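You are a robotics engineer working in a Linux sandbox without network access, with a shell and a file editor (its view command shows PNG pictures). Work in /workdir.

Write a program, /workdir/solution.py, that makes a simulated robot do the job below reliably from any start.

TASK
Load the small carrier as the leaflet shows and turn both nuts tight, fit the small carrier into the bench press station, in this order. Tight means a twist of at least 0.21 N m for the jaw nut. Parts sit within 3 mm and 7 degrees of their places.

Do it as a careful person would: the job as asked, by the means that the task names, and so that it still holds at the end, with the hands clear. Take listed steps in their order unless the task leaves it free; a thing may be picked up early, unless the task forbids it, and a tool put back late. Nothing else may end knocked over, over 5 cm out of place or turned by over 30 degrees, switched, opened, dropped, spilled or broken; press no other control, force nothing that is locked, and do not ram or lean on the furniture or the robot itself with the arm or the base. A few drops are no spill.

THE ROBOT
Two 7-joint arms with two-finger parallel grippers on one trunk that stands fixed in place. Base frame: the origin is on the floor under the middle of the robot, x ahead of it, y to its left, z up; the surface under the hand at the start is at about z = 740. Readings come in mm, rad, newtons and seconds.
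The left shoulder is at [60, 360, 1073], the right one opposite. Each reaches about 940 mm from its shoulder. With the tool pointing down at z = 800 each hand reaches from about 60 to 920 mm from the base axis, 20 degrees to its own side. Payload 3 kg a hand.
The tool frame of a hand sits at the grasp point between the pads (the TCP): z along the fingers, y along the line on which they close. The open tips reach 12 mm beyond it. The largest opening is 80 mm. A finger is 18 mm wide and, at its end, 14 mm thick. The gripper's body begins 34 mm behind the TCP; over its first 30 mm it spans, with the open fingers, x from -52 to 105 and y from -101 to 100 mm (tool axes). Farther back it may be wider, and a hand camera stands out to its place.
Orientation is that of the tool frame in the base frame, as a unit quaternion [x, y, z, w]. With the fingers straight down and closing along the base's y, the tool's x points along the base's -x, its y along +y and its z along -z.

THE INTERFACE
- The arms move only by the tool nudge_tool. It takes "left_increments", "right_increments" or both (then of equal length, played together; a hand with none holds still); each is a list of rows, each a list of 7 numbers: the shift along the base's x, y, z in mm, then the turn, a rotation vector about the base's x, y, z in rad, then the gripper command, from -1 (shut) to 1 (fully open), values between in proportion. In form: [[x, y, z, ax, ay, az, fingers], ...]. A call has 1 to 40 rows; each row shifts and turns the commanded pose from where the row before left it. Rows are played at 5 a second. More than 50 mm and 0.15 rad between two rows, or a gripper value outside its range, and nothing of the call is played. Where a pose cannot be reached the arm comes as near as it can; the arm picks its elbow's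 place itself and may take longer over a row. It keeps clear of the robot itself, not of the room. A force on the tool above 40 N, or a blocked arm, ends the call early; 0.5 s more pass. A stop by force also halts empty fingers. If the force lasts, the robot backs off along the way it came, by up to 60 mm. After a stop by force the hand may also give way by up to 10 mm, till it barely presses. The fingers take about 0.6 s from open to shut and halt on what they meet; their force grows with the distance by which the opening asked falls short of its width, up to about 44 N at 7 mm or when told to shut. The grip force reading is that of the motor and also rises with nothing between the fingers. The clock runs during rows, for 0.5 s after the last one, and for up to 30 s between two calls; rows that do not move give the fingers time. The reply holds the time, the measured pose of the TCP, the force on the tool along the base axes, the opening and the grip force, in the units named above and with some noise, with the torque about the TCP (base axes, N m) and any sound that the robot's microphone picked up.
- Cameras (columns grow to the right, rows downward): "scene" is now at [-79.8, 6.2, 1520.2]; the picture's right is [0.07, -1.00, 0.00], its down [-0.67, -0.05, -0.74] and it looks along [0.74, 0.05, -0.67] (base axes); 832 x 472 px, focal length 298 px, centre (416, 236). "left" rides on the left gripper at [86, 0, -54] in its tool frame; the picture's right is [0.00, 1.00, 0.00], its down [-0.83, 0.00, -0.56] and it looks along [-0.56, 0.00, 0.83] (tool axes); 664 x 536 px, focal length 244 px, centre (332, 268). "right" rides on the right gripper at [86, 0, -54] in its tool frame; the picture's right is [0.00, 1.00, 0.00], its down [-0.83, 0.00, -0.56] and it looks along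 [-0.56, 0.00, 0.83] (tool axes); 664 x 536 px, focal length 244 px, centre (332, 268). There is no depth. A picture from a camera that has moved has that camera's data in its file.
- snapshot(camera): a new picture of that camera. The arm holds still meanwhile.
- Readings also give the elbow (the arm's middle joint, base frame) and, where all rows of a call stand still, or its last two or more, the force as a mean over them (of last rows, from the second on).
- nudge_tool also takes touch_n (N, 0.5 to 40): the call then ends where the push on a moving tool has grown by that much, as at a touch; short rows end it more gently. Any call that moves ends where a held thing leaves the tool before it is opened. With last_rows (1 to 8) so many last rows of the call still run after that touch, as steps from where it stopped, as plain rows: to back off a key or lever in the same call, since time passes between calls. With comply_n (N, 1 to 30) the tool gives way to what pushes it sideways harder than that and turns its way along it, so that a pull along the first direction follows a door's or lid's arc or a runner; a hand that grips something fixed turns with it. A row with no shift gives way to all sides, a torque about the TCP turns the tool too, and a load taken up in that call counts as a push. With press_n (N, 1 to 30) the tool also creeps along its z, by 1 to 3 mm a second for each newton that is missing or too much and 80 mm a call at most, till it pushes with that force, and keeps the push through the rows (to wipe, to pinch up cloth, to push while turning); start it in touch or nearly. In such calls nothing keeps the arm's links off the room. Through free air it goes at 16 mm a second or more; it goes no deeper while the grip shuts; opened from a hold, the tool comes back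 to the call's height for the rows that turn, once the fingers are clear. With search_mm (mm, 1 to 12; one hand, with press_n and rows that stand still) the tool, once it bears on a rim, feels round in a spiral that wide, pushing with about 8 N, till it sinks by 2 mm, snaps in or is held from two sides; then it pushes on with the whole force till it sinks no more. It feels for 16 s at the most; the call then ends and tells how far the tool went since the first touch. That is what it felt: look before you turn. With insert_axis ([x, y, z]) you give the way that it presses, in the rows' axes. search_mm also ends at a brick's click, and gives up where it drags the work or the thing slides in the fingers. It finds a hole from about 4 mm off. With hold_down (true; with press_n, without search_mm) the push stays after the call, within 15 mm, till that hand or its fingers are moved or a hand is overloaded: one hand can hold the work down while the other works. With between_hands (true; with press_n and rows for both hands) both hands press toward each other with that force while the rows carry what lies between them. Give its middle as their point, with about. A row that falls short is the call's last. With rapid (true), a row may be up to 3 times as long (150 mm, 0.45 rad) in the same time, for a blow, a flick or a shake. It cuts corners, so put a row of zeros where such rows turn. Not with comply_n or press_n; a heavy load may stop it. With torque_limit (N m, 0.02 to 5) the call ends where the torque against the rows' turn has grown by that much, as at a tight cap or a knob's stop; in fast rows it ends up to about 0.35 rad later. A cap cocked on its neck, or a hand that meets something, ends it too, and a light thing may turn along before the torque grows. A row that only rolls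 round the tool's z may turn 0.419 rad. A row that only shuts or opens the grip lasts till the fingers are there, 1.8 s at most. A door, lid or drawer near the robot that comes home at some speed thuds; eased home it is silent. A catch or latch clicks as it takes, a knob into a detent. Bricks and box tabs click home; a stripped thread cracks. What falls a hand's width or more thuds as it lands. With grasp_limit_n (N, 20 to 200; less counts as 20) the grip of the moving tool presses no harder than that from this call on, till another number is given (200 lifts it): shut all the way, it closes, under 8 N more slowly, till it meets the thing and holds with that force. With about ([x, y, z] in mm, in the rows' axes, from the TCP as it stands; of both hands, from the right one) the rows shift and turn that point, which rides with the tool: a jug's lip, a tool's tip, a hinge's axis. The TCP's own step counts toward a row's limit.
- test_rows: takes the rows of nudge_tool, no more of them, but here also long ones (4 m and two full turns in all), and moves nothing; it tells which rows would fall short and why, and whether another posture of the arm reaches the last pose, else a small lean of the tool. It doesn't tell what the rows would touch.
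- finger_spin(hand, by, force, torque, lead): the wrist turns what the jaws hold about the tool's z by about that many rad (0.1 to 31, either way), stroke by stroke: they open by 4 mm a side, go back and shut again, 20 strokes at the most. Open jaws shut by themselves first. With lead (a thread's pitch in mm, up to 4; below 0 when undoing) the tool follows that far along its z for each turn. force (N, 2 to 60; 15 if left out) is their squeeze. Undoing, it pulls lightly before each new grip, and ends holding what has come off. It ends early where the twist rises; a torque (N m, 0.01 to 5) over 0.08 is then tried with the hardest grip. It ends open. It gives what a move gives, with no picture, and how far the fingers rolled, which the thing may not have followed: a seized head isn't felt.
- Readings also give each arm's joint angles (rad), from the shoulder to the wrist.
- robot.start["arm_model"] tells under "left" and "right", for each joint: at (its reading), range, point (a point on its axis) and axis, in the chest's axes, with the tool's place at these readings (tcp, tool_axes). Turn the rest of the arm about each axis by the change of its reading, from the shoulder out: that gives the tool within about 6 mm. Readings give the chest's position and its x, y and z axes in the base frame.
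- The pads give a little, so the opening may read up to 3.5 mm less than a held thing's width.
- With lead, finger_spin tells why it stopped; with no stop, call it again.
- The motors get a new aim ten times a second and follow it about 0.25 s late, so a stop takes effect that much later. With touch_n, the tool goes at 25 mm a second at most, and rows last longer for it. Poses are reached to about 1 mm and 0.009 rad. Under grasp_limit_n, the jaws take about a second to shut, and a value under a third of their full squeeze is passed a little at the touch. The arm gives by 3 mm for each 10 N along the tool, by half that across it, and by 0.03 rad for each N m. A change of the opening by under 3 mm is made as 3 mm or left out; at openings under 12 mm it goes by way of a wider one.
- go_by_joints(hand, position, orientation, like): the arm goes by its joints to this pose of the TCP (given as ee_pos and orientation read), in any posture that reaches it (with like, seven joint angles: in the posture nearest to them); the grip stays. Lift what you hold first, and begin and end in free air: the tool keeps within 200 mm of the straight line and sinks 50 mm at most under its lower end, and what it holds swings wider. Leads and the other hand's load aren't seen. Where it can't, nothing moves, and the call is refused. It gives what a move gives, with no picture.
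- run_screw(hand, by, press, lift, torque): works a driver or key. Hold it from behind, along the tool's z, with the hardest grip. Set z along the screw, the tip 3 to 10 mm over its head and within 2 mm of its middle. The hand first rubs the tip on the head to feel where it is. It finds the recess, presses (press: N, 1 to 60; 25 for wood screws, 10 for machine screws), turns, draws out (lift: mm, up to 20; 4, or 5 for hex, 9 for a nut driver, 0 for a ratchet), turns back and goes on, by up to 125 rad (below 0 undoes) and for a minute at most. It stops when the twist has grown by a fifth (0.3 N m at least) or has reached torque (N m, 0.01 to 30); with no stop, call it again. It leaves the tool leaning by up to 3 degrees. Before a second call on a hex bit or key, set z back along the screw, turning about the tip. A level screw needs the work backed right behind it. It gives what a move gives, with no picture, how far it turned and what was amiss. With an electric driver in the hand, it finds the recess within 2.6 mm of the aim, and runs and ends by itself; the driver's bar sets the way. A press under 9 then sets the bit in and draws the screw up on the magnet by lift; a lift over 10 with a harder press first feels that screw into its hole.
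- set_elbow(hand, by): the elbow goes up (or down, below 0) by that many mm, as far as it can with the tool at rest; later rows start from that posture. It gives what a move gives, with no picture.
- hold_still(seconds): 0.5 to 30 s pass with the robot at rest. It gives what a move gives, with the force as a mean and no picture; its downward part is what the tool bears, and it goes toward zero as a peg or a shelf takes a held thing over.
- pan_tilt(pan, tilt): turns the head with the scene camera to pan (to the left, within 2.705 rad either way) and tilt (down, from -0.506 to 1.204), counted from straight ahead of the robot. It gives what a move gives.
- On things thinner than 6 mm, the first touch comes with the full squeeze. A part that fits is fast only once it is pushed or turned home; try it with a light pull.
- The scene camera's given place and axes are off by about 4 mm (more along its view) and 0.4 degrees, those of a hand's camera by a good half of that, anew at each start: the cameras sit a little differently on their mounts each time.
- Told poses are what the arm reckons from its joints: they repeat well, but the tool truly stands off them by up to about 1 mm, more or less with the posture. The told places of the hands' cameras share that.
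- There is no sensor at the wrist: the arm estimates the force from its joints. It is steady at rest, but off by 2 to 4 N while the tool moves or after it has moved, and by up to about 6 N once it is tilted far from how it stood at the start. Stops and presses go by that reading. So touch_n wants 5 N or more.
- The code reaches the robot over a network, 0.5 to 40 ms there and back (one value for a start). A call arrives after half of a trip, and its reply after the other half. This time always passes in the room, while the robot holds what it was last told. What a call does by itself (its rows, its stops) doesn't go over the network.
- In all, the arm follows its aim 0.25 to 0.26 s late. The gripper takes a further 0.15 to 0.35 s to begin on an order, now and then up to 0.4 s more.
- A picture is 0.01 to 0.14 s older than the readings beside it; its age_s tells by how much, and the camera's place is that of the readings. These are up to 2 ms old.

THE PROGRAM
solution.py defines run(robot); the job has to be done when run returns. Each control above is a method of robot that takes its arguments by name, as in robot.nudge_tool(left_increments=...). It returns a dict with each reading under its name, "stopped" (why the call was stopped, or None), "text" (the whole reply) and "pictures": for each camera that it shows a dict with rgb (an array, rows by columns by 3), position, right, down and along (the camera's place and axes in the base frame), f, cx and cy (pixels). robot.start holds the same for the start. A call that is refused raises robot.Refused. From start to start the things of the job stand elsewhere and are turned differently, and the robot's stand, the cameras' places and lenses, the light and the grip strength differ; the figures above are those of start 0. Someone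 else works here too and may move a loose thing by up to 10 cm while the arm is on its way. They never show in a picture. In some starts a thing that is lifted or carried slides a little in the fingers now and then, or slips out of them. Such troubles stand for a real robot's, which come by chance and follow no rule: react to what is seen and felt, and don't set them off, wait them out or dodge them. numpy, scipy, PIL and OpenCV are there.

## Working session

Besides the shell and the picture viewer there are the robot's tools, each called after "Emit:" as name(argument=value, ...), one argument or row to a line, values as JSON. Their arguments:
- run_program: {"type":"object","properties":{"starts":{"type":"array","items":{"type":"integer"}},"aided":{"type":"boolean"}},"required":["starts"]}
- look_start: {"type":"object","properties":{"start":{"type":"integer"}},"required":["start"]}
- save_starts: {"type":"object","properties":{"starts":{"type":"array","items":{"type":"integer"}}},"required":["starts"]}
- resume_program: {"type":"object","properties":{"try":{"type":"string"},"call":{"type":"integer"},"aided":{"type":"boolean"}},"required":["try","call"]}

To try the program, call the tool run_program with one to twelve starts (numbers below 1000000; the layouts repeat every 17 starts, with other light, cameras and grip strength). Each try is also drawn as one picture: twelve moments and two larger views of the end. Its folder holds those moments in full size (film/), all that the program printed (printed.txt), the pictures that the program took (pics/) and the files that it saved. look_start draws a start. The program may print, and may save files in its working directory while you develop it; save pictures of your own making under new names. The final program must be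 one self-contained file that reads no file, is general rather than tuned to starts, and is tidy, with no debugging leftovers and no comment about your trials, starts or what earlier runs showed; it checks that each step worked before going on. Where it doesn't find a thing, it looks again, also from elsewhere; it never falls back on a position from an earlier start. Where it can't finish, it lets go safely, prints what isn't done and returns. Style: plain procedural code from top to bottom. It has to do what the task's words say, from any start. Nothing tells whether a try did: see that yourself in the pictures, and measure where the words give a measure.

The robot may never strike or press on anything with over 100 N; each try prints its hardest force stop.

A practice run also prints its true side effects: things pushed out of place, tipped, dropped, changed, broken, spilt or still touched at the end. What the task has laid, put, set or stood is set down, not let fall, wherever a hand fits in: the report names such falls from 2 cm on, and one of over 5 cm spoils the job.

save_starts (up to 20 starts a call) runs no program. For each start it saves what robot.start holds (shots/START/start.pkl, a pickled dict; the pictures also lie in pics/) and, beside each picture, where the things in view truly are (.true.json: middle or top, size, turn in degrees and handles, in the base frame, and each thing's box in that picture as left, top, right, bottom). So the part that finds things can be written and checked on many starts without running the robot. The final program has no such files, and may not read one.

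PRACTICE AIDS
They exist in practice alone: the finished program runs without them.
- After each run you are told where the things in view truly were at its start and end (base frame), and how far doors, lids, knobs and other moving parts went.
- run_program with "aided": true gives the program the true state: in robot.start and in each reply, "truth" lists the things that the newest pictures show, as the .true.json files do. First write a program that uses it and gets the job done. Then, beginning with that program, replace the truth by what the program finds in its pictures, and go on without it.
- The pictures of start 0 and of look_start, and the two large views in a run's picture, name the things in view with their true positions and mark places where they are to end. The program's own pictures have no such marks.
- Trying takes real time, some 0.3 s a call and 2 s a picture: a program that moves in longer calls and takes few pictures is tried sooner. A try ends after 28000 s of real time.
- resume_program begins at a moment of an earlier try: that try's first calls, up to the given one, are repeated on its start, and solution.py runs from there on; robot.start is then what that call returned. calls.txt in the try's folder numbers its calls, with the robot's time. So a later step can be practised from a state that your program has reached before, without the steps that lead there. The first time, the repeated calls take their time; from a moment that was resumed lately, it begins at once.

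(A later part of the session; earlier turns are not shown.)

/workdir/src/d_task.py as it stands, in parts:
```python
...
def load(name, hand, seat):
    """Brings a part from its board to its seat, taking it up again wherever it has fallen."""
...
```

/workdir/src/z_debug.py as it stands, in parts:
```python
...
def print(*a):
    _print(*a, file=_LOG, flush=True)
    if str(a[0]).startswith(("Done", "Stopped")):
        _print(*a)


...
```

Emit:
run_program(
  starts=[46,47,48,49,50,51,52,53,54,55,56,57],
  aided=true,
)

```text
start 46: the program ran to its end; ended at 866 s after 587 calls; force stops 0; side effects: none; picture: runs/034_start46/film.png
truly, at the start (base frame, mm): small carrier middle [671.0, 99.0, 789.0], turned -103.0 degrees; carrier dowel middle [620.0, 417.0, 757.0], turned -81.0 degrees; side plate middle [684.0, 402.0, 767.0], turned -81.0 degrees; carrier dowel middle [627.0, 373.0, 757.0], turned -81.0 degrees; side plate middle [698.0, 303.0, 767.0], turned -81.0 degrees; nylon pad middle [804.0, 307.0, 758.0], turned -81.0 degrees; finned head middle [786.0, 429.0, 781.0], turned -81.0 degrees; clamp jaw middle [746.0, -119.0, 763.0], turned -83.0 degrees; short guide middle [612.0, -69.0, 764.0], turned -83.0 degrees; guide drift middle [623.0, -156.0, 761.0], turned -83.0 degrees; short guide middle [617.0, -112.0, 764.0], turned -83.0 degrees; guide drift middle [628.0, -200.0, 761.0], turned -83.0 degrees; jaw nut middle [675.0, -87.0, 765.0], turned -83.0 degrees; jaw nut middle [684.0, -167.0, 765.0], turned -83.0 degrees; bench press station top [910.0, 90.0, 770.0], turned -90.0 degrees; jaw board middle [685.0, -126.0, 752.0], turned -83.0 degrees
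truly, at the end (base frame, mm): small carrier middle [910.0, 91.0, 819.0], turned -90.0 degrees; side plate middle [916.0, 91.0, 796.0], turned -90.0 degrees; finned head middle [961.0, 91.0, 817.0], turned -90.0 degrees; clamp jaw middle [960.0, 91.0, 849.0], turned -90.0 degrees; short guide middle [961.0, 108.0, 850.0], turned -90.0 degrees; guide drift middle [961.0, 108.0, 873.0], turned -90.0 degrees; short guide middle [961.0, 73.0, 850.0], turned -89.0 degrees; guide drift middle [961.0, 73.0, 873.0], turned -90.0 degrees; jaw nut middle [960.0, 25.0, 861.0], turned -141.0 degrees; jaw nut middle [960.0, 157.0, 861.0], turned -130.0 degrees; bench press station top [910.0, 90.0, 770.0], turned -90.0 degrees; head board middle [736.0, 359.0, 747.0], turned -81.0 degrees; jaw board middle [685.0, -126.0, 752.0], turned -83.0 degrees
Done: the carrier is loaded, its nuts are tight and it stands in the press.

start 47: the program ran to its end; ended at 1406 s after 755 calls; force stops 0; side effects: none; picture: runs/034_start47/film.png
truly, at the start (base frame, mm): small carrier middle [652.0, 48.0, 789.0], turned -86.0 degrees; carrier dowel middle [588.0, 388.0, 757.0], turned -60.0 degrees; side plate middle [653.0, 396.0, 767.0], turned -60.0 degrees; carrier dowel middle [611.0, 349.0, 757.0], turned -60.0 degrees; side plate middle [702.0, 310.0, 767.0], turned -60.0 degrees; nylon pad middle [800.0, 351.0, 758.0], turned -60.0 degrees; finned head middle [738.0, 459.0, 781.0], turned -60.0 degrees; clamp jaw middle [853.0, -175.0, 763.0], turned -87.0 degrees; short guide middle [723.0, -115.0, 764.0], turned -87.0 degrees; guide drift middle [727.0, -203.0, 761.0], turned -87.0 degrees; short guide middle [725.0, -159.0, 764.0], turned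 -87.0 degrees; guide drift middle [729.0, -247.0, 761.0], turned -87.0 degrees; jaw nut middle [784.0, -139.0, 765.0], turned -87.0 degrees; jaw nut middle [787.0, -218.0, 765.0], turned -87.0 degrees; bench press station top [910.0, 90.0, 770.0], turned -90.0 degrees; jaw board middle [791.0, -178.0, 752.0], turned -87.0 degrees
truly, at the end (base frame, mm): small carrier middle [910.0, 91.0, 819.0], turned -90.0 degrees; side plate middle [916.0, 91.0, 796.0], turned -90.0 degrees; finned head middle [961.0, 91.0, 817.0], turned -89.0 degrees; clamp jaw middle [960.0, 91.0, 849.0], turned -90.0 degrees; short guide middle [961.0, 108.0, 850.0], turned -89.0 degrees; guide drift middle [960.0, 109.0, 873.0], turned 125.0 degrees; short guide middle [961.0, 72.0, 850.0], turned -90.0 degrees; guide drift middle [961.0, 72.0, 873.0], turned -89.0 degrees; jaw nut middle [960.0, 25.0, 861.0], turned 179.0 degrees; jaw nut middle [959.0, 157.0, 861.0], turned -104.0 degrees; bench press station top [910.0, 90.0, 770.0], turned -90.0 degrees; head board middle [717.0, 375.0, 747.0], turned -60.0 degrees; jaw board middle [791.0, -178.0, 752.0], turned -87.0 degrees
Done: the carrier is loaded, its nuts are tight and it stands in the press.

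start 48: the program ran to its end; ended at 804 s after 537 calls; force stops 0; side effects: none; picture: runs/034_start48/film.png
truly, at the start (base frame, mm): small carrier middle [665.0, 57.0, 789.0], turned -98.0 degrees; carrier dowel middle [612.0, 431.0, 757.0], turned -83.0 degrees; side plate middle [674.0, 413.0, 767.0], turned -83.0 degrees; carrier dowel middle [617.0, 386.0, 757.0], turned -83.0 degrees; side plate middle [686.0, 314.0, 767.0], turned -83.0 degrees; nylon pad middle [791.0, 314.0, 758.0], turned -83.0 degrees; finned head middle [777.0, 437.0, 781.0], turned -83.0 degrees; clamp jaw middle [856.0, -164.0, 763.0], turned -75.0 degrees; short guide middle [716.0, -134.0, 764.0], turned -75.0 degrees; guide drift middle [739.0, -218.0, 761.0], turned -75.0 degrees; short guide middle [728.0, -176.0, 764.0], turned -75.0 degrees; guide drift middle [751.0, -261.0, 761.0], turned -75.0 degrees; jaw nut middle [781.0, -143.0, 765.0], turned -75.0 degrees; jaw nut middle [802.0, -220.0, 765.0], turned -75.0 degrees; bench press station top [910.0, 90.0, 770.0], turned -90.0 degrees; head board middle [725.0, 368.0, 747.0], turned -83.0 degrees
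truly, at the end (base frame, mm): small carrier middle [909.0, 90.0, 819.0], turned -90.0 degrees; side plate middle [915.0, 90.0, 796.0], turned -90.0 degrees; finned head middle [959.0, 90.0, 817.0], turned -90.0 degrees; clamp jaw middle [959.0, 90.0, 849.0], turned -90.0 degrees; short guide middle [960.0, 108.0, 850.0], turned -90.0 degrees; guide drift middle [959.0, 108.0, 873.0], turned -90.0 degrees; short guide middle [959.0, 72.0, 850.0], turned -90.0 degrees; guide drift middle [959.0, 72.0, 873.0], turned -90.0 degrees; jaw nut middle [959.0, 24.0, 861.0], turned -158.0 degrees; jaw nut middle [958.0, 156.0, 861.0], turned -130.0 degrees; bench press station top [910.0, 90.0, 770.0], turned -90.0 degrees; head board middle [725.0, 368.0, 747.0], turned -83.0 degrees; jaw board middle [796.0, -180.0, 752.0], turned -75.0 degrees
Done: the carrier is loaded, its nuts are tight and it stands in the press.

start 49: the program ran to its end; ended at 1135 s after 668 calls; force stops 0; side effects: none; picture: runs/034_start49/film.png
truly, at the start (base frame, mm): small carrier middle [707.0, 98.0, 789.0], turned -102.0 degrees; carrier dowel middle [664.0, 510.0, 757.0], turned -115.0 degrees; side plate middle [707.0, 462.0, 767.0], turned -115.0 degrees; carrier dowel middle [645.0, 470.0, 757.0], turned -115.0 degrees; side plate middle [665.0, 372.0, 767.0], turned -115.0 degrees; nylon pad middle [755.0, 316.0, 758.0], turned -115.0 degrees; finned head middle [808.0, 428.0, 781.0], turned -115.0 degrees; clamp jaw middle [868.0, -174.0, 763.0], turned -99.0 degrees; short guide middle [752.0, -90.0, 764.0], turned -99.0 degrees; guide drift middle [739.0, -177.0, 761.0], turned -99.0 degrees; short guide middle [746.0, -134.0, 764.0],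 turned -99.0 degrees; guide drift middle [733.0, -221.0, 761.0], turned -99.0 degrees; jaw nut middle [808.0, -125.0, 765.0], turned -99.0 degrees; jaw nut middle [796.0, -204.0, 765.0], turned -99.0 degrees; bench press station top [910.0, 90.0, 770.0], turned -90.0 degrees; head board middle [727.0, 398.0, 747.0], turned -115.0 degrees
truly, at the end (base frame, mm): small carrier middle [748.0, 90.0, 789.0], turned -90.0 degrees; side plate middle [754.0, 90.0, 766.0], turned -90.0 degrees; nylon pad middle [798.0, 89.0, 756.0], turned -90.0 degrees; finned head middle [798.0, 90.0, 787.0], turned -90.0 degrees; clamp jaw middle [798.0, 90.0, 819.0], turned -90.0 degrees; short guide middle [798.0, 108.0, 820.0], turned -85.0 degrees; guide drift middle [798.0, 108.0, 843.0], turned -73.0 degrees; short guide middle [798.0, 72.0, 820.0], turned -89.0 degrees; guide drift middle [798.0, 71.0, 843.0], turned -87.0 degrees; jaw nut middle [798.0, 24.0, 831.0], turned -167.0 degrees; jaw nut middle [797.0, 156.0, 831.0], turned -106.0 degrees; bench press station top [910.0, 90.0, 770.0], turned -90.0 degrees; head board middle [727.0, 398.0, 747.0], turned -115.0 degrees
Stopped: the carrier does not go home in the press. Not done: fitting into the press.

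start 50: the program ran to its end; ended at 807 s after 526 calls; force stops 0; side effects: none; picture: runs/034_start50/film.png
truly, at the start (base frame, mm): small carrier middle [724.0, 79.0, 789.0], turned -106.0 degrees; carrier dowel middle [668.0, 429.0, 757.0], turned -87.0 degrees; side plate middle [729.0, 407.0, 767.0], turned -87.0 degrees; carrier dowel middle [670.0, 384.0, 757.0], turned -87.0 degrees; side plate middle [733.0, 307.0, 767.0], turned -87.0 degrees; nylon pad middle [839.0, 300.0, 758.0], turned -87.0 degrees; finned head middle [833.0, 424.0, 781.0], turned -87.0 degrees; clamp jaw middle [851.0, -208.0, 763.0], turned -93.0 degrees; short guide middle [727.0, -137.0, 764.0], turned -93.0 degrees; guide drift middle [723.0, -225.0, 761.0], turned -93.0 degrees; short guide middle [725.0, -181.0, 764.0], turned -93.0 degrees; guide drift middle [721.0, -268.0, 761.0], turned -93.0 degrees; jaw nut middle [786.0, -165.0, 765.0], turned -93.0 degrees; jaw nut middle [782.0, -245.0, 765.0], turned -93.0 degrees; bench press station top [910.0, 90.0, 770.0], turned -90.0 degrees; jaw board middle [789.0, -205.0, 752.0], turned -93.0 degrees
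truly, at the end (base frame, mm): small carrier middle [911.0, 89.0, 819.0], turned -90.0 degrees; side plate middle [917.0, 89.0, 796.0], turned -90.0 degrees; finned head middle [961.0, 88.0, 817.0], turned -90.0 degrees; clamp jaw middle [961.0, 89.0, 849.0], turned -90.0 degrees; short guide middle [962.0, 106.0, 850.0], turned -91.0 degrees; guide drift middle [961.0, 106.0, 873.0], turned -90.0 degrees; short guide middle [962.0, 70.0, 850.0], turned -91.0 degrees; guide drift middle [961.0, 70.0, 873.0], turned -91.0 degrees; jaw nut middle [960.0, 23.0, 861.0], turned -176.0 degrees; jaw nut middle [960.0, 155.0, 861.0], turned -134.0 degrees; bench press station top [910.0, 90.0, 770.0], turned -90.0 degrees; head board middle [776.0, 359.0, 747.0], turned -87.0 degrees; jaw board middle [789.0, -205.0, 752.0], turned -92.0 degrees
Done: the carrier is loaded, its nuts are tight and it stands in the press.

start 51: the program ran to its end; ended at 1184 s after 669 calls; force stops 0; side effects: none; picture: runs/034_start51/film.png
truly, at the start (base frame, mm): small carrier middle [701.0, 57.0, 789.0], turned -58.0 degrees; carrier dowel middle [657.0, 482.0, 757.0], turned -95.0 degrees; side plate middle [715.0, 452.0, 767.0], turned -95.0 degrees; carrier dowel middle [654.0, 437.0, 757.0], turned -95.0 degrees; side plate middle [707.0, 352.0, 767.0], turned -95.0 degrees; nylon pad middle [811.0, 332.0, 758.0], turned -95.0 degrees; finned head middle [821.0, 456.0, 781.0], turned -95.0 degrees; clamp jaw middle [803.0, -202.0, 763.0], turned -89.0 degrees; short guide middle [675.0, -137.0, 764.0], turned -89.0 degrees; guide drift middle [676.0, -225.0, 761.0], turned -89.0 degrees; short guide middle [675.0, -181.0, 764.0], turned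 -89.0 degrees; guide drift middle [676.0, -269.0, 761.0], turned -89.0 degrees; jaw nut middle [735.0, -162.0, 765.0], turned -89.0 degrees; jaw nut middle [736.0, -242.0, 765.0], turned -89.0 degrees; bench press station top [910.0, 90.0, 770.0], turned -90.0 degrees; jaw board middle [741.0, -202.0, 752.0], turned -89.0 degrees
truly, at the end (base frame, mm): small carrier middle [910.0, 90.0, 819.0], turned -90.0 degrees; side plate middle [916.0, 91.0, 796.0], turned -90.0 degrees; finned head middle [960.0, 91.0, 817.0], turned -90.0 degrees; clamp jaw middle [960.0, 91.0, 849.0], turned -90.0 degrees; short guide middle [960.0, 108.0, 850.0], turned -90.0 degrees; guide drift middle [960.0, 108.0, 873.0], turned -90.0 degrees; short guide middle [960.0, 72.0, 850.0], turned -91.0 degrees; guide drift middle [960.0, 72.0, 873.0], turned -91.0 degrees; jaw nut middle [960.0, 25.0, 861.0], turned 179.0 degrees; jaw nut middle [959.0, 157.0, 861.0], turned -92.0 degrees; bench press station top [910.0, 90.0, 770.0], turned -90.0 degrees; head board middle [756.0, 399.0, 747.0], turned -95.0 degrees; jaw board middle [741.0, -202.0, 752.0], turned -89.0 degrees
Done: the carrier is loaded, its nuts are tight and it stands in the press.

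start 52: the program ran to its end; ended at 833 s after 552 calls; force stops 0; side effects: none; picture: runs/034_start52/film.png
truly, at the start (base frame, mm): small carrier middle [653.0, 122.0, 789.0], turned -89.0 degrees; carrier dowel middle [652.0, 483.0, 757.0], turned -105.0 degrees; side plate middle [704.0, 444.0, 767.0], turned -105.0 degrees; carrier dowel middle [641.0, 440.0, 757.0], turned -105.0 degrees; side plate middle [678.0, 347.0, 767.0], turned -105.0 degrees; nylon pad middle [777.0, 309.0, 758.0], turned -105.0 degrees; finned head middle [808.0, 429.0, 781.0], turned -105.0 degrees; clamp jaw middle [769.0, -145.0, 763.0], turned -107.0 degrees; short guide middle [667.0, -45.0, 764.0], turned -107.0 degrees; guide drift middle [641.0, -129.0, 761.0], turned -107.0 degrees; short guide middle [654.0, -87.0, 764.0], turned -107.0 degrees; guide drift middle [628.0, -171.0, 761.0], turned -107.0 degrees; jaw nut middle [717.0, -87.0, 765.0], turned -107.0 degrees; jaw nut middle [693.0, -164.0, 765.0], turned -107.0 degrees; bench press station top [910.0, 90.0, 770.0], turned -90.0 degrees; head board middle [734.0, 384.0, 747.0], turned -105.0 degrees
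truly, at the end (base frame, mm): small carrier middle [910.0, 91.0, 819.0], turned -90.0 degrees; side plate middle [916.0, 90.0, 796.0], turned -90.0 degrees; finned head middle [960.0, 92.0, 817.0], turned -89.0 degrees; clamp jaw middle [960.0, 91.0, 849.0], turned -90.0 degrees; short guide middle [960.0, 110.0, 850.0], turned -89.0 degrees; guide drift middle [959.0, 110.0, 873.0], turned -90.0 degrees; short guide middle [960.0, 74.0, 850.0], turned -89.0 degrees; guide drift middle [959.0, 74.0, 873.0], turned -90.0 degrees; jaw nut middle [960.0, 25.0, 861.0], turned -175.0 degrees; jaw nut middle [959.0, 157.0, 861.0], turned -136.0 degrees; bench press station top [910.0, 90.0, 770.0], turned -90.0 degrees; head board middle [734.0, 384.0, 747.0], turned -105.0 degrees; jaw board middle [710.0, -127.0, 752.0], turned -107.0 degrees
Done: the carrier is loaded, its nuts are tight and it stands in the press.

start 53: the program ran to its end; ended at 810 s after 539 calls; force stops 0; side effects: none; picture: runs/034_start53/film.png
truly, at the start (base frame, mm): small carrier middle [682.0, 93.0, 789.0], turned -90.0 degrees; carrier dowel middle [610.0, 397.0, 757.0], turned -85.0 degrees; side plate middle [672.0, 377.0, 767.0], turned -85.0 degrees; carrier dowel middle [613.0, 352.0, 757.0], turned -85.0 degrees; side plate middle [680.0, 277.0, 767.0], turned -85.0 degrees; nylon pad middle [785.0, 274.0, 758.0], turned -85.0 degrees; finned head middle [775.0, 397.0, 781.0], turned -85.0 degrees; clamp jaw middle [708.0, -104.0, 763.0], turned -88.0 degrees; short guide middle [579.0, -43.0, 764.0], turned -88.0 degrees; guide drift middle [582.0, -131.0, 761.0], turned -88.0 degrees; short guide middle [581.0, -87.0, 764.0], turned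 -88.0 degrees; guide drift middle [584.0, -175.0, 761.0], turned -88.0 degrees; jaw nut middle [640.0, -67.0, 765.0], turned -88.0 degrees; jaw nut middle [643.0, -147.0, 765.0], turned -88.0 degrees; bench press station top [910.0, 90.0, 770.0], turned -90.0 degrees; jaw board middle [647.0, -107.0, 752.0], turned -88.0 degrees
truly, at the end (base frame, mm): small carrier middle [910.0, 90.0, 819.0], turned -90.0 degrees; side plate middle [915.0, 90.0, 796.0], turned -90.0 degrees; finned head middle [959.0, 89.0, 817.0], turned -90.0 degrees; clamp jaw middle [960.0, 90.0, 849.0], turned -90.0 degrees; short guide middle [960.0, 107.0, 850.0], turned -90.0 degrees; guide drift middle [959.0, 107.0, 873.0], turned -90.0 degrees; short guide middle [959.0, 71.0, 850.0], turned -91.0 degrees; guide drift middle [959.0, 72.0, 873.0], turned -90.0 degrees; jaw nut middle [959.0, 24.0, 861.0], turned 137.0 degrees; jaw nut middle [959.0, 156.0, 861.0], turned -86.0 degrees; bench press station top [910.0, 90.0, 770.0], turned -90.0 degrees; head board middle [720.0, 331.0, 747.0], turned -85.0 degrees; jaw board middle [647.0, -107.0, 752.0], turned -88.0 degrees
Done: the carrier is loaded, its nuts are tight and it stands in the press.

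start 54: the program ran to its end; ended at 1075 s after 619 calls; force stops 0; side effects: none; picture: runs/034_start54/film.png
truly, at the start (base frame, mm): small carrier middle [669.0, 92.0, 789.0], turned -86.0 degrees; carrier dowel middle [649.0, 437.0, 757.0], turned -98.0 degrees; side plate middle [705.0, 404.0, 767.0], turned -98.0 degrees; carrier dowel middle [643.0, 392.0, 757.0], turned -98.0 degrees; side plate middle [691.0, 305.0, 767.0], turned -98.0 degrees; nylon pad middle [794.0, 279.0, 758.0], turned -98.0 degrees; finned head middle [810.0, 402.0, 781.0], turned -98.0 degrees; clamp jaw middle [743.0, -135.0, 763.0], turned -98.0 degrees; short guide middle [626.0, -52.0, 764.0], turned -98.0 degrees; guide drift middle [614.0, -139.0, 761.0], turned -98.0 degrees; short guide middle [620.0, -95.0, 764.0], turned -98.0 degrees; guide drift middle [608.0, -182.0, 761.0], turned -98.0 degrees; jaw nut middle [682.0, -86.0, 765.0], turned -98.0 degrees; jaw nut middle [671.0, -165.0, 765.0], turned -98.0 degrees; bench press station top [910.0, 90.0, 770.0], turned -90.0 degrees; jaw board middle [681.0, -126.0, 752.0], turned -98.0 degrees
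truly, at the end (base frame, mm): small carrier middle [909.0, 90.0, 819.0], turned -90.0 degrees; side plate middle [915.0, 90.0, 796.0], turned -90.0 degrees; finned head middle [960.0, 90.0, 817.0], turned -90.0 degrees; clamp jaw middle [959.0, 89.0, 849.0], turned -90.0 degrees; short guide middle [959.0, 108.0, 850.0], turned -90.0 degrees; guide drift middle [959.0, 108.0, 873.0], turned 129.0 degrees; short guide middle [959.0, 72.0, 850.0], turned -90.0 degrees; guide drift middle [959.0, 72.0, 873.0], turned -90.0 degrees; jaw nut middle [959.0, 24.0, 861.0], turned 176.0 degrees; jaw nut middle [959.0, 156.0, 861.0], turned -90.0 degrees; bench press station top [910.0, 90.0, 770.0], turned -90.0 degrees; head board middle [743.0, 349.0, 747.0], turned -98.0 degrees; jaw board middle [681.0, -126.0, 752.0], turned -98.0 degrees
Done: the carrier is loaded, its nuts are tight and it stands in the press.

start 55: the program ran to its end; ended at 763 s after 510 calls; force stops 0; side effects: none; picture: runs/034_start55/film.png
truly, at the start (base frame, mm): small carrier middle [673.0, 50.0, 789.0], turned -93.0 degrees; carrier dowel middle [595.0, 427.0, 757.0], turned -99.0 degrees; side plate middle [651.0, 393.0, 767.0], turned -99.0 degrees; carrier dowel middle [588.0, 382.0, 757.0], turned -99.0 degrees; side plate middle [635.0, 294.0, 767.0], turned -99.0 degrees; nylon pad middle [737.0, 265.0, 758.0], turned -99.0 degrees; finned head middle [756.0, 388.0, 781.0], turned -99.0 degrees; clamp jaw middle [736.0, -151.0, 763.0], turned -92.0 degrees; short guide middle [611.0, -80.0, 764.0], turned -92.0 degrees; guide drift middle [608.0, -168.0, 761.0], turned -92.0 degrees; short guide middle [610.0, -124.0, 764.0], turned -92.0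 degrees; guide drift middle [606.0, -212.0, 761.0], turned -92.0 degrees; jaw nut middle [670.0, -108.0, 765.0], turned -92.0 degrees; jaw nut middle [667.0, -188.0, 765.0], turned -92.0 degrees; bench press station top [910.0, 90.0, 770.0], turned -90.0 degrees; jaw board middle [674.0, -148.0, 752.0], turned -92.0 degrees
truly, at the end (base frame, mm): small carrier middle [910.0, 89.0, 819.0], turned -90.0 degrees; side plate middle [916.0, 89.0, 796.0], turned -90.0 degrees; finned head middle [960.0, 90.0, 817.0], turned -90.0 degrees; clamp jaw middle [960.0, 90.0, 849.0], turned -90.0 degrees; short guide middle [960.0, 108.0, 850.0], turned -91.0 degrees; guide drift middle [960.0, 108.0, 873.0], turned -90.0 degrees; short guide middle [960.0, 72.0, 850.0], turned -90.0 degrees; guide drift middle [959.0, 71.0, 873.0], turned -90.0 degrees; jaw nut middle [959.0, 23.0, 861.0], turned 175.0 degrees; jaw nut middle [959.0, 155.0, 861.0], turned -108.0 degrees; bench press station top [910.0, 90.0, 770.0], turned -90.0 degrees; head board middle [687.0, 336.0, 747.0], turned -99.0 degrees; jaw board middle [674.0, -148.0, 752.0], turned -92.0 degrees
Done: the carrier is loaded, its nuts are tight and it stands in the press.

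start 56: the program ran to its end; ended at 804 s after 515 calls; force stops 0; side effects: none; picture: runs/034_start56/film.png
truly, at the start (base frame, mm): small carrier middle [723.0, 83.0, 789.0], turned -92.0 degrees; carrier dowel middle [657.0, 506.0, 757.0], turned -115.0 degrees; side plate middle [701.0, 458.0, 767.0], turned -115.0 degrees; carrier dowel middle [638.0, 465.0, 757.0], turned -115.0 degrees; side plate middle [659.0, 367.0, 767.0], turned -115.0 degrees; nylon pad middle [749.0, 312.0, 758.0], turned -115.0 degrees; finned head middle [801.0, 425.0, 781.0], turned -115.0 degrees; clamp jaw middle [778.0, -120.0, 763.0], turned -67.0 degrees; short guide middle [635.0, -108.0, 764.0], turned -67.0 degrees; guide drift middle [669.0, -190.0, 761.0], turned -67.0 degrees; short guide middle [652.0, -149.0, 764.0], turned -67.0 degrees; guide drift middle [687.0, -230.0, 761.0], turned -67.0 degrees; jaw nut middle [701.0, -109.0, 765.0], turned -67.0 degrees; jaw nut middle [732.0, -183.0, 765.0], turned -67.0 degrees; bench press station top [910.0, 90.0, 770.0], turned -90.0 degrees; jaw board middle [721.0, -144.0, 752.0], turned -67.0 degrees
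truly, at the end (base frame, mm): small carrier middle [911.0, 89.0, 819.0], turned -90.0 degrees; side plate middle [916.0, 89.0, 796.0], turned -90.0 degrees; finned head middle [960.0, 90.0, 817.0], turned -89.0 degrees; clamp jaw middle [960.0, 89.0, 849.0], turned -89.0 degrees; short guide middle [960.0, 108.0, 850.0], turned -90.0 degrees; guide drift middle [960.0, 108.0, 873.0], turned -90.0 degrees; short guide middle [960.0, 71.0, 850.0], turned -89.0 degrees; guide drift middle [960.0, 72.0, 873.0], turned -99.0 degrees; jaw nut middle [960.0, 23.0, 861.0], turned -133.0 degrees; jaw nut middle [960.0, 155.0, 861.0], turned 170.0 degrees; bench press station top [910.0, 90.0, 770.0], turned -90.0 degrees; head board middle [721.0, 394.0, 747.0], turned -115.0 degrees; jaw board middle [721.0, -144.0, 752.0], turned -67.0 degrees
Done: the carrier is loaded, its nuts are tight and it stands in the press.

start 57: the program ran to its end; ended at 829 s after 523 calls; force stops 0; side effects: none; picture: runs/034_start57/film.png
truly, at the start (base frame, mm): small carrier middle [711.0, 85.0, 789.0], turned -107.0 degrees; carrier dowel middle [668.0, 512.0, 757.0], turned -107.0 degrees; side plate middle [718.0, 471.0, 767.0], turned -107.0 degrees; carrier dowel middle [655.0, 469.0, 757.0], turned -107.0 degrees; side plate middle [689.0, 375.0, 767.0], turned -107.0 degrees; nylon pad middle [786.0, 333.0, 758.0], turned -107.0 degrees; finned head middle [822.0, 451.0, 781.0], turned -107.0 degrees; clamp jaw middle [775.0, -143.0, 763.0], turned -58.0 degrees; short guide middle [632.0, -153.0, 764.0], turned -58.0 degrees; guide drift middle [678.0, -228.0, 761.0], turned -58.0 degrees; short guide middle [655.0, -191.0, 764.0],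 turned -58.0 degrees; guide drift middle [702.0, -266.0, 761.0], turned -58.0 degrees; jaw nut middle [697.0, -144.0, 765.0], turned -58.0 degrees; jaw nut middle [739.0, -212.0, 765.0], turned -58.0 degrees; bench press station top [910.0, 90.0, 770.0], turned -90.0 degrees; head board middle [747.0, 410.0, 747.0], turned -107.0 degrees
truly, at the end (base frame, mm): small carrier middle [909.0, 91.0, 819.0], turned -90.0 degrees; side plate middle [915.0, 91.0, 796.0], turned -90.0 degrees; finned head middle [959.0, 91.0, 817.0], turned -90.0 degrees; clamp jaw middle [959.0, 91.0, 849.0], turned -90.0 degrees; short guide middle [959.0, 109.0, 850.0], turned -90.0 degrees; guide drift middle [959.0, 109.0, 873.0], turned -90.0 degrees; short guide middle [959.0, 73.0, 850.0], turned -91.0 degrees; guide drift middle [959.0, 73.0, 873.0], turned -91.0 degrees; jaw nut middle [959.0, 25.0, 861.0], turned -167.0 degrees; jaw nut middle [959.0, 157.0, 861.0], turned -130.0 degrees; bench press station top [910.0, 90.0, 770.0], turned -90.0 degrees; head board middle [747.0, 410.0, 747.0], turned -107.0 degrees; jaw board middle [722.0, -175.0, 752.0], turned -58.0 degrees
Done: the carrier is loaded, its nuts are tight and it stands in the press.
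```

```bash
cd /workdir; for s in 46 47 48 49 50 51 52 53 54 55 56 57; do echo "--- $s"; ./pl.sh 034_start$s -s | grep -v "draw_closer\|^Done" | cut -c1-135 | head -24; done
```

```text
--- 46
 761.4 c537 r put_on_seat {'press_n': 9, 'insert_axis': [0, 0, -1], 'search_mm': 4} [640.5 72.6 853. ] F [-0.9, 0.0, -0.9] Tz -0.01 w 1
 796.7 c559 == nose_onto_bed
 827.9 c571 == push_home
--- 47
 678.9 c466 r put_on_seat {'press_n': 9, 'insert_axis': [0, 0, -1], 'search_mm': 4} [641.6 71.7 837.5] F [-0.3, -1.0, 1.1] Tz 0.08 w 11
 697.2 c479 r carry {} [674.6 -13.1 876.7] F [0.1, -0.8, 1.0] Tz 0.13 w 0.0 22.5 STOP the held thing left the tool; the commanded
 697.2 c479 == put_on_bench right
 761.4 c504 refine 3 drift (662.3 -23.0 758.4 y-6.7 t12.4) share 0.19 | true-est [71.7 54. ] z [737.0, 759.0] yaw 44.0 tilt 90
 790.4 c513 refine 3 drift (674.8 -54.2 754.4 y-4.9 t42.8) share 0.11 | true-est [59.2 85.2] z [737.0, 759.0] yaw 44.0 tilt 90
 845.6 c531 refine 3 drift (593.0 79.6 772.5 y153.8 t74.1) share 0.36 | true-est [141. -48.6] z [737.0, 759.0] yaw 44.0 tilt 90
 897.5 c549 refine 3 drift (734.1 31.5 747.4 y-67.3 t89.1) share 0.78 | true-est [-0.1 -0.5] z [737.0, 759.0] yaw 44.0 tilt 90
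 897.5 c549 == drag_clear right drift
 984.7 c577 refine 3 drift (757.8 36.7 747.4 y-56.8 t88.3) share 0.75 | true-est [0.2 0.3] z [738.0, 757.0] yaw 44.0 tilt 90
 984.7 c577 == drag_clear right drift
1072.3 c605 refine 3 drift (764.1 38.2 747.3 y-36.7 t89.2) share 0.79 | true-est [-0.1 -0.2] z [737.0, 759.0] yaw 55.0 tilt 90
1072.3 c605 grasp [763.4 38.8 755. -10.8 -14.4 145.7] in part [-1.2 7.2 16.5] z [ 0.3 -0.9 0. ] y [-0. -0. 1.] w 33.0
1090.4 c609 == put_on_bench right
1156.2 c641 refine 3 drift (630.1 -129.9 747.4 y-80.3 t88.9) share 0.83 | true-est [-0.1 -0.1] z [738.0, 758.0] yaw -31.0 tilt 90
1156.2 c641 grasp [ 618.8 -123. 755.3 -18.4 -29.8 148.3] in part [ 4.8 5.5 29.9] z [-0.5 -0.6 -0.6] y [ 0.8 -0.7 0. ] w 15.4
1176.3 c646 r carry {} [ 618.5 -122.6 795.7] F [0.1, -0.3, 3.4] Tz 0.12 w 0.0 23.9 STOP the held thing left the tool; the commanded
1176.3 c646 == put_on_bench right
1242.2 c671 refine 3 drift (630.5 -130.4 747.6 y-145.7 t89.5) share 0.80 | true-est [-0.5 0.4] z [738.0, 758.0] yaw -32.0 tilt 90
1242.2 c671 grasp [ 619.1 -123.1 755.2 -23.9 -36.9 147. ] in part [-2.8 6.8 30.2] z [ 0.3 -0.7 -0.7] y [ 0.9 0.4 -0. ] w 15.4
1338.6 c727 == nose_onto_bed
1367.9 c739 == push_home
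--- 48
 736.3 c509 == nose_onto_bed
 765.3 c521 == push_home
--- 49
 809.4 c515 r put_on_seat {'press_n': 9, 'insert_axis': [0, 0, -1], 'search_mm': 4} [640.5 69.5 853.1] F [-2.8, -0.2, 1.0] Tz 0.04 w 15
 844.6 c537 == nose_onto_bed
 860.9 c542 l nose_onto_bed {} [786. 89.3 844.7] F [0.6, -1.2, -1.2] Tz 0.12 w 25.9 0.0 STOP the held thing left the tool; the commande
 869.0 c547 == nose_onto_bed
 885.0 c552 l nose_onto_bed {} [781.2 88.9 846.3] F [0.8, -1.2, 0.3] Tz -0.08 w 25.9 0.0 STOP the held thing left the tool; the command
 892.2 c557 == nose_onto_bed
 910.1 c562 l nose_onto_bed {} [775.1 90.5 846.1] F [0.7, -1.8, -0.1] Tz 0.06 w 0.0 5.3 STOP the held thing left the tool; the commande
 917.0 c567 == nose_onto_bed
 933.2 c572 l nose_onto_bed {} [768.5 90.2 845.4] F [-1.2, -1.3, 0.1] Tz 0.13 w 0.0 16.3 STOP the held thing left the tool; the command
 940.3 c577 == nose_onto_bed
 956.9 c582 l nose_onto_bed {} [770. 90.8 846.4] F [0.5, -1.5, -1.4] Tz 0.12 w 0.0 5.0 STOP the held thing left the tool; the commanded
 990.8 c603 == nose_onto_bed
1006.9 c608 l nose_onto_bed {} [785.2 89.9 846.6] F [0.2, -0.3, -1.4] Tz -0.12 w 0.0 17.0 STOP the held thing left the tool; the comman
1014.0 c613 == nose_onto_bed
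1030.5 c618 l nose_onto_bed {} [782.1 90.9 844.6] F [0.9, -1.5, -0.8] Tz 0.12 w 0.0 11.4 STOP the held thing left the tool; the command
1037.8 c623 == nose_onto_bed
1053.9 c628 l nose_onto_bed {} [777. 91.1 846.1] F [1.3, -1.7, -1.3] Tz 0.15 w 0.0 15.0 STOP the held thing left the tool; the commande
1061.1 c633 == nose_onto_bed
1076.7 c638 l nose_onto_bed {} [777.2 91.4 845. ] F [0.6, -1.4, -0.7] Tz 0.1 w 25.9 0.1 STOP the held thing left the tool; the commande
1084.0 c643 == nose_onto_bed
1100.4 c648 l nose_onto_bed {} [772.8 91.4 846.3] F [-1.4, -1.8, -0.2] Tz 0.07 w 0.0 5.5 STOP the held thing left the tool; the command
Stopped: the carrier does not go home in the press. Not done: fitting into the press.
1131.0 c666 == wind_up
--- 50
 702.3 c476 r put_on_seat {'press_n': 9, 'insert_axis': [0, 0, -1], 'search_mm': 4} [642.5 66.8 853.6] F [1.4, -1.3, 1.4] Tz 0.06 w 15.
 736.5 c498 == nose_onto_bed
 767.5 c510 == push_home
--- 51
 81.1 c55 l carry {} [749.4 90.3 814.2] F [-2.6, 2.6, -0.3] Tz -0.06 w 0.0 29.2 STOP the held thing left the tool; the commanded
 81.1 c55 == put_on_bench left
 133.5 c77 refine 3 dowel (724.1 128.1 745.6 y71.1 t90.0) share 0.78 | true-est [-0.1 -0.1] z [739.0, 753.0] yaw 4.0 tilt 90
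 133.5 c77 == drag_clear left dowel
 200.0 c102 refine 3 dowel (753.7 128.3 745.4 y70.7 t90.1) share 0.69 | true-est [ 0.3 -0.3] z [739.0, 753.0] yaw 4.0 tilt 90
 200.0 c102 grasp [753.8 127.4 754.5 18. 1.2 -86.4] in part [-4.2 7.5 13.2] z [ 0.7 -0.8 -0. ] y [0. 0. 1.] w 26.4
 215.7 c106 == put_on_bench left
 227.3 c108 l carry {} [570.2 -70.7 819. ] F [-2.3, 3.1, -2.3] Tz 0.04 w 0.0 27.7 STOP the held thing left the tool; the commanded
 295.0 c135 refine 3 dowel (569.6 -71.2 745.5 y140.3 t89.3) share 0.68 | true-est [0.4 0.2] z [740.0, 752.0] yaw 225.0 tilt 90
 295.0 c135 grasp [ 560.9 -80. 754.8 37. -36.6 -134.7] in part [0.8 8.8 0.9] z [-0.1 -0.6 0.8] y [-1. 0.1 -0. ] w 12
 313.6 c139 == put_on_bench left
 388.7 c173 refine 3 dowel (570.8 -69.8 752.4 y-104.9 t0.4) share 0.79
1072.8 c623 == nose_onto_bed
1094.2 c632 == nose_onto_bed
1114.7 c641 == nose_onto_bed
1145.5 c653 == push_home
--- 52
 765.5 c524 == nose_onto_bed
 795.6 c536 == push_home
--- 53
 707.0 c489 r put_on_seat {'press_n': 9, 'insert_axis': [0, 0, -1], 'search_mm': 4} [638.9 68.4 853.4] F [-1.1, -1.9, -0.9] Tz 0.04 w 1
 741.4 c511 == nose_onto_bed
 770.9 c523 == push_home
--- 54
 50.8 c35 l carry {} [748.6 98.4 807.7] F [-1.1, -1.5, 1.9] Tz 0.07 w 0.0 25.5 STOP the held thing left the tool; the commanded
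 50.8 c35 == put_on_bench left
 101.7 c57 refine 3 dowel (735.5 135.5 753.4 y-7.0 t0.6) share 0.73 | true-est [-0.5 -0.5] z [740.0, 766.0] yaw 5.0 tilt 0
 177.0 c103 l carry {} [775.1 196.8 779.2] F [-0.6, -0.6, 0.5] Tz 0.01 w 0.0 17.7 STOP the held thing left the tool; the commanded
 177.0 c103 == put_on_bench left
 237.4 c128 refine 3 pad (783.7 231.9 758.3 y174.0 t0.3) share 0.91 | true-est [-0.7 0.1] z [754.0, 762.0] yaw -6.0 tilt 0
 278.8 c154 l carry {} [692.6 306.2 806.4] F [-3.5, 0.7, 0.1] Tz 0.07 w 0.0 24.7 STOP the held thing left the tool; the commanded
 278.8 c154 == put_on_bench left
 341.6 c176 refine 3 side plate (691.4 304.6 767.0 y-7.2 t0.3) share 0.85 | true-est [-0.4 -0.6] z [744.0, 790.0] yaw -8.0 tilt 0
 859.4 c514 r carry {} [ 613.4 -139.9 797.4] F [2.1, 1.4, -1.1] Tz 0.03 w 0.0 24.3 STOP the held thing left the tool; the commanded
 859.4 c514 == put_on_bench right
 912.7 c536 refine 3 drift (613.6 -138.3 761.1 y-15.1 t0.3) share 0.93 | true-est [ 0.4 -0.7] z [745.0, 778.0] yaw -6.0 tilt 0
1005.9 c591 == nose_onto_bed
1037.8 c603 == push_home
--- 55
 694.0 c482 == nose_onto_bed
 724.8 c494 == push_home
--- 56
 733.1 c487 == nose_onto_bed
 764.8 c499 == push_home
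--- 57
 756.9 c495 == nose_onto_bed
 788.0 c507 == push_home
```

```bash
cd /workdir && ./pl.sh 034_start49 530 570 | cut -c1-150; grep "nose_onto_bed {}" runs/034_start49/log.txt | head -3 | cut -c1-120; echo; ./pl.sh 034_start51 618 655 | cut -c1-150;  echo; grep -h "nose_onto_bed {" runs/034_start5[2-7]/log.txt | cut -c1-130; grep -n "^5[34][0-9] " runs/034_start49/calls.txt | sed -n 8,14p | cut -c1-200
```

```text
 838.8 c533 #533 follow_carrier stack (797.7 88.2 739.5 y-0.9 t0.1) share 0.81 | true-est [-0.3 0.1] z [740.0, 838.0] yaw -1.0 tilt 0
 841.8 c534 == see_at_press
 844.6 c537 #537 see_at_press stack (797.9 88.5 739.2 y-0.6 t0.3) share 0.87 | true-est [-0.4 0.3] z [740.0, 838.0] yaw -1.0 tilt 0
 844.6 c537 #537 see_at_press press (961.5 90.4 738.5 y0.1 t0.0) share 0.98
 844.6 c537 == nose_onto_bed
 856.5 c539 l nose_onto_bed {'touch_n': 6} [798.9 88. 825.9] F [0.9, -0.9, -0.7] Tz 0.01 w 54.0 0.0 TOUCH
 860.9 c542 l nose_onto_bed {} [786. 89.3 844.7] F [0.6, -1.2, -1.2] Tz 0.12 w 25.9 0.0 STOP the held thing left the tool; the commanded
 864.4 c544 == see_at_press
 869.0 c547 #547 see_at_press stack (794.3 88.9 739.5 y0.8 t0.3) share 0.88 | true-est [0. 0.] z [740.0, 838.0] yaw 1.0 tilt 0
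 869.0 c547 #547 see_at_press press (960.9 90.5 738.8 y0.1 t0.1) share 0.98
 869.0 c547 == nose_onto_bed
 881.1 c549 l nose_onto_bed {'touch_n': 6} [794.7 88.8 826. ] F [-0.8, -1.5, 0.1] Tz 0.19 w 54.0 0.0 TOUCH
 885.0 c552 l nose_onto_bed {} [781.2 88.9 846.3] F [0.8, -1.2, 0.3] Tz -0.08 w 25.9 0.0 STOP the held thing left the tool; the commanded
 888.1 c554 == see_at_press
 892.2 c557 #557 see_at_press stack (789.6 89.0 739.6 y1.0 t0.1) share 0.89 | true-est [-0. -0.1] z [740.0, 838.0] yaw 1.0 tilt 0
 892.2 c557 #557 see_at_press press (961.3 90.5 738.8 y0.1 t0.1) share 0.98
 892.2 c557 == nose_onto_bed
 905.5 c559 l nose_onto_bed {'touch_n': 6} [789.4 89.6 825.9] F [0.4, -0.8, -0.8] Tz 0.1 w 53.8 0.0 TOUCH
 910.1 c562 l nose_onto_bed {} [775.1 90.5 846.1] F [0.7, -1.8, -0.1] Tz 0.06 w 0.0 5.3 STOP the held thing left the tool; the commanded
 913.0 c564 == see_at_press
 917.0 c567 #567 see_at_press stack (782.1 89.9 739.3 y1.1 t0.4) share 0.87 | true-est [ 0.3 -0.6] z [740.0, 838.0] yaw 1.0 tilt 0
 917.0 c567 #567 see_at_press press (960.6 90.7 738.7 y0.0 t0.1) share 0.98
 917.0 c567 == nose_onto_bed
 929.0 c569 l nose_onto_bed {'touch_n': 6} [782.9 89.1 826. ] F [-0.7, -1.5, -1.1] Tz 0.06 w 54.0 0.0 TOUCH
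Stopped: the carrier does not go home in the press. Not done: fitting into the press.
 859.1 c541    l nose_onto_bed {} [797.9  88.  826.9] F [0.6, 0.0, -0.3] Tz -0.47 w 35.8 22.3  
 860.9 c542    l nose_onto_bed {} [786.   89.3 844.7] F [0.6, -1.2, -1.2] Tz 0.12 w 25.9 0.0 STOP  the held thing left t
 862.8 c543    l nose_onto_bed {} [786.   89.6 845.2] F [-0.1, -1.1, 0.0] Tz 0.05 w 54.0 0.2  

1068.1 c619 #619 follow_carrier stack (798.2 89.6 739.5 y-0.0 t0.1) share 0.78 | true-est [0.3 0.4] z [740.0, 838.0] yaw 0.0 tilt 0
1070.3 c620 == see_at_press
1072.8 c623 #623 see_at_press stack (798.2 89.5 739.6 y0.2 t0.2) share 0.86 | true-est [0.2 0.7] z [740.0, 838.0] yaw 0.0 tilt 0
1072.8 c623 #623 see_at_press press (961.7 90.2 739.1 y-0.0 t0.0) share 0.98
1072.8 c623 == nose_onto_bed
1084.3 c625 l nose_onto_bed {'touch_n': 6} [798.6 89.3 825.4] F [-4.5, 4.0, 4.1] Tz 0.15 w 54.0 0.0
1089.9 c629 == see_at_press
1094.2 c632 #632 see_at_press stack (797.5 89.6 739.6 y0.1 t0.2) share 0.86 | true-est [-0.1 0.6] z [740.0, 838.0] yaw 0.0 tilt 0
1094.2 c632 #632 see_at_press press (963.2 90.3 738.8 y-0.0 t0.1) share 0.96
1094.2 c632 == nose_onto_bed
1105.3 c634 l nose_onto_bed {'touch_n': 6} [798.8 89.9 825.5] F [-2.1, 3.6, 4.1] Tz 0.01 w 53.7 0.0
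1110.5 c638 == see_at_press
1114.7 c641 #641 see_at_press stack (797.4 89.4 739.6 y0.2 t0.2) share 0.86 | true-est [-0.1 0.8] z [740.0, 838.0] yaw 0.0 tilt 0
1114.7 c641 #641 see_at_press press (963.0 90.1 738.8 y0.0 t0.0) share 0.96
1114.7 c641 == nose_onto_bed
1126.5 c643 l nose_onto_bed {'touch_n': 6} [798.2 89. 825.6] F [-0.9, 4.5, 0.0] Tz 0.11 w 53.7 0.2 TOUCH
1137.5 c648 l nose_onto_bed {'touch_n': 12} [846.9 89.8 852.4] F [-4.3, 2.0, -13.9] Tz -0.08 w 35.9 36.5
1141.5 c650 == see_at_press
1145.5 c653 #653 see_at_press stack (862.0 90.8 765.1 y-0.0 t10.6) share 0.84 | true-est [0.7 0.4] z [738.0, 871.0] yaw 0.0 tilt 10
1145.5 c653 #653 see_at_press press (959.9 90.4 739.0 y-0.0 t0.0) share 0.91
1145.5 c653 == push_home
Done: the carrier is loaded, its nuts are tight and it stands in the press.

 777.0 c526    l nose_onto_bed {'touch_n': 6} [796.3  89.4 825.4] F [-1.0, 2.5, -0.6] Tz -0.03 w 54.0 0.0 STOP  the force on the t
 779.3 c528    l nose_onto_bed {} [796.5  89.6 826.5] F [-1.6, 3.5, 0.5] Tz 0.06 w 36.0 34.6  
 788.1 c531    l nose_onto_bed {'touch_n': 12} [842.7  88.8 851.4] F [-3.5, 1.0, -16.5] Tz -0.06 w 36.0 33.6  
 790.2 c532    l nose_onto_bed {} [842.8  89.8 849.6] F [-2.1, 0.2, -0.9] Tz 0.02 w 54.0 0.0  
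 753.1 c513    l nose_onto_bed {'touch_n': 6} [798.2  88.8 825.3] F [1.0, 0.5, -0.8] Tz 0.04 w 54.0 0.0 STOP  the force on the too
 755.3 c515    l nose_onto_bed {} [798.4  88.8 826.8] F [0.7, 2.5, 0.5] Tz 0.13 w 35.7 30.0  
 763.6 c518    l nose_onto_bed {'touch_n': 12} [844.8  89.4 852.2] F [-1.8, -1.5, -13.6] Tz 0.05 w 35.7 29.7  
 765.4 c519    l nose_onto_bed {} [844.6  89.4 852.6] F [0.6, -0.5, -0.9] Tz 0.01 w 54.0 0.0  
1017.7 c593    l nose_onto_bed {'touch_n': 6} [800.3  89.5 826. ] F [-1.3, 1.6, 0.8] Tz 0.23 w 53.9 0.0 STOP  the force on the too
1020.3 c595    l nose_onto_bed {} [799.   89.1 827. ] F [0.7, -1.5, 1.6] Tz 0.25 w 36.0 33.0  
1029.4 c598    l nose_onto_bed {'touch_n': 12} [846.4  90.1 853.8] F [-4.1, -0.6, -9.3] Tz 0.16 w 36.0 33.1  
1032.4 c599    l nose_onto_bed {} [845.   90.8 852.7] F [-2.0, -0.3, 0.4] Tz 0.19 w 53.9 0.1  
 706.1 c484    l nose_onto_bed {'touch_n': 6} [798.3  89.5 825.7] F [-0.3, 0.2, 1.9] Tz 0.1 w 54.0 0.1 STOP  the force on the tool
 708.1 c486    l nose_onto_bed {} [797.6  89.1 826.9] F [-0.5, -1.2, 0.4] Tz 0.03 w 35.7 42.9  
 717.3 c489    l nose_onto_bed {'touch_n': 12} [844.6  89.1 852.2] F [-0.2, 0.1, -15.0] Tz -0.02 w 35.7 43.4  
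 719.4 c490    l nose_onto_bed {} [844.3  89.5 850.6] F [-0.3, -1.7, -0.2] Tz 0.1 w 53.7 0.1  
 745.1 c489    l nose_onto_bed {'touch_n': 6} [797.2  90.8 825.2] F [-1.0, 0.4, 0.6] Tz -0.07 w 54.1 0.1 STOP  the force on the to
 747.9 c491    l nose_onto_bed {} [796.9  90.6 826.3] F [-3.3, 0.7, 0.6] Tz -0.21 w 35.9 32.5  
 757.2 c494    l nose_onto_bed {'touch_n': 12} [842.8  90.8 850.8] F [1.0, -0.9, -14.5] Tz -0.14 w 35.9 31.8  
 759.3 c495    l nose_onto_bed {} [842.3  91.4 849.8] F [-0.8, 0.2, 0.0] Tz 0.0 w 53.9 0.2  
 768.5 c497    l nose_onto_bed {'touch_n': 6} [799.   89.4 825.8] F [0.4, -0.6, 2.3] Tz 0.14 w 54.0 0.2 STOP  the force on the too
 770.6 c499    l nose_onto_bed {} [798.7  89.3 826.9] F [-2.0, -0.6, 0.9] Tz -0.12 w 35.7 28.7  
 779.4 c502    l nose_onto_bed {'touch_n': 12} [842.9  90.4 853.1] F [-4.8, 1.9, -11.6] Tz 0.08 w 35.7 28.6  
 781.6 c503    l nose_onto_bed {} [841.9  90.6 853. ] F [0.2, -0.1, 1.6] Tz 0.04 w 54.0 0.1  
537:537 844.6 s snapshot
538:538 853.8 s nudge_tool
539:539 856.5 s nudge_tool
540:540 857.2 s nudge_tool
541:541 859.1 s nudge_tool
542:542 860.9 s nudge_tool
543:543 862.8 s nudge_tool
```

```bash
cd /workdir && grep "nose_onto_bed {" runs/034_start51/log.txt | cut -c1-130; sed -n '/^def nose_onto_bed/,/^def push_home/p' src/d_task.py >/dev/null; ls runs/034_start49/ runs/034_start49/film | head -30; ls start0 start0/pics; python - <<'E'
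import json
t=json.load(open('/workdir/shots/0/pics/'+[f for f in __import__('os').listdir('/workdir/shots/0/pics') if 'scene' in f and 'true' in f][0]))
for x in t['things']:
    if 'carrier'==x['name'].split()[-1] or 'press' in x['name']: print(x)
E
```

```text
1084.3 c625    l nose_onto_bed {'touch_n': 6} [798.6  89.3 825.4] F [-4.5, 4.0, 4.1] Tz 0.15 w 54.0 0.0  
1086.4 c627    l nose_onto_bed {} [798.4  89.5 825.6] F [-4.1, 4.0, 3.3] Tz 0.1 w 45.8 37.6  
1088.4 c628    l nose_onto_bed {} [798.4  89.4 825.5] F [-1.9, 3.0, -0.7] Tz 0.1 w 53.7 0.0  
1105.3 c634    l nose_onto_bed {'touch_n': 6} [798.8  89.9 825.5] F [-2.1, 3.6, 4.1] Tz 0.01 w 53.7 0.0  
1107.3 c636    l nose_onto_bed {} [798.5  89.7 825.5] F [-4.5, 3.5, 3.4] Tz -0.01 w 45.8 36.8  
1109.0 c637    l nose_onto_bed {} [798.5  89.6 825.6] F [-2.9, 3.0, -0.5] Tz 0.05 w 53.7 0.0  
1126.5 c643    l nose_onto_bed {'touch_n': 6} [798.2  89.  825.6] F [-0.9, 4.5, 0.0] Tz 0.11 w 53.7 0.2 STOP  the force on the too
1128.6 c645    l nose_onto_bed {} [798.   89.  826.6] F [3.4, 3.7, -1.2] Tz 0.13 w 35.9 36.9  
1137.5 c648    l nose_onto_bed {'touch_n': 12} [846.9  89.8 852.4] F [-4.3, 2.0, -13.9] Tz -0.08 w 35.9 36.5  
1140.0 c649    l nose_onto_bed {} [846.8  89.8 851.1] F [-2.5, 2.9, -0.7] Tz 0.04 w 53.9 0.1  
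runs/034_start49/:
calls.txt
film
film.png
log.pkl
log.txt
pics
printed.txt
solution.py

runs/034_start49/film:
00_0s.png
01_40s.png
02_83s.png
03_137s.png
04_199s.png
05_277s.png
06_383s.png
07_531s.png
08_698s.png
09_863s.png
10_1010s.png
11_1135s.png
start0:
pics

start0/pics:
000_left.json
000_left.png
000_right.json
000_right.png
000_scene.json
000_scene.png
{'name': 'small carrier', 'centre': [701.0, 57.0, 789.0], 'size': [160.0, 207.0, 98.0], 'yaw': -58.0, 'tilt': 0, 'foot_top_z': [740.0, 838.0], 'handles': [[650.0, 25.0, 763.0]], 'box': [387, 218, 438, 272]}
{'name': 'bench press station', 'top': [910.0, 90.0, 770.0], 'size': [164.0, 211.0], 'yaw': -90.0}
```

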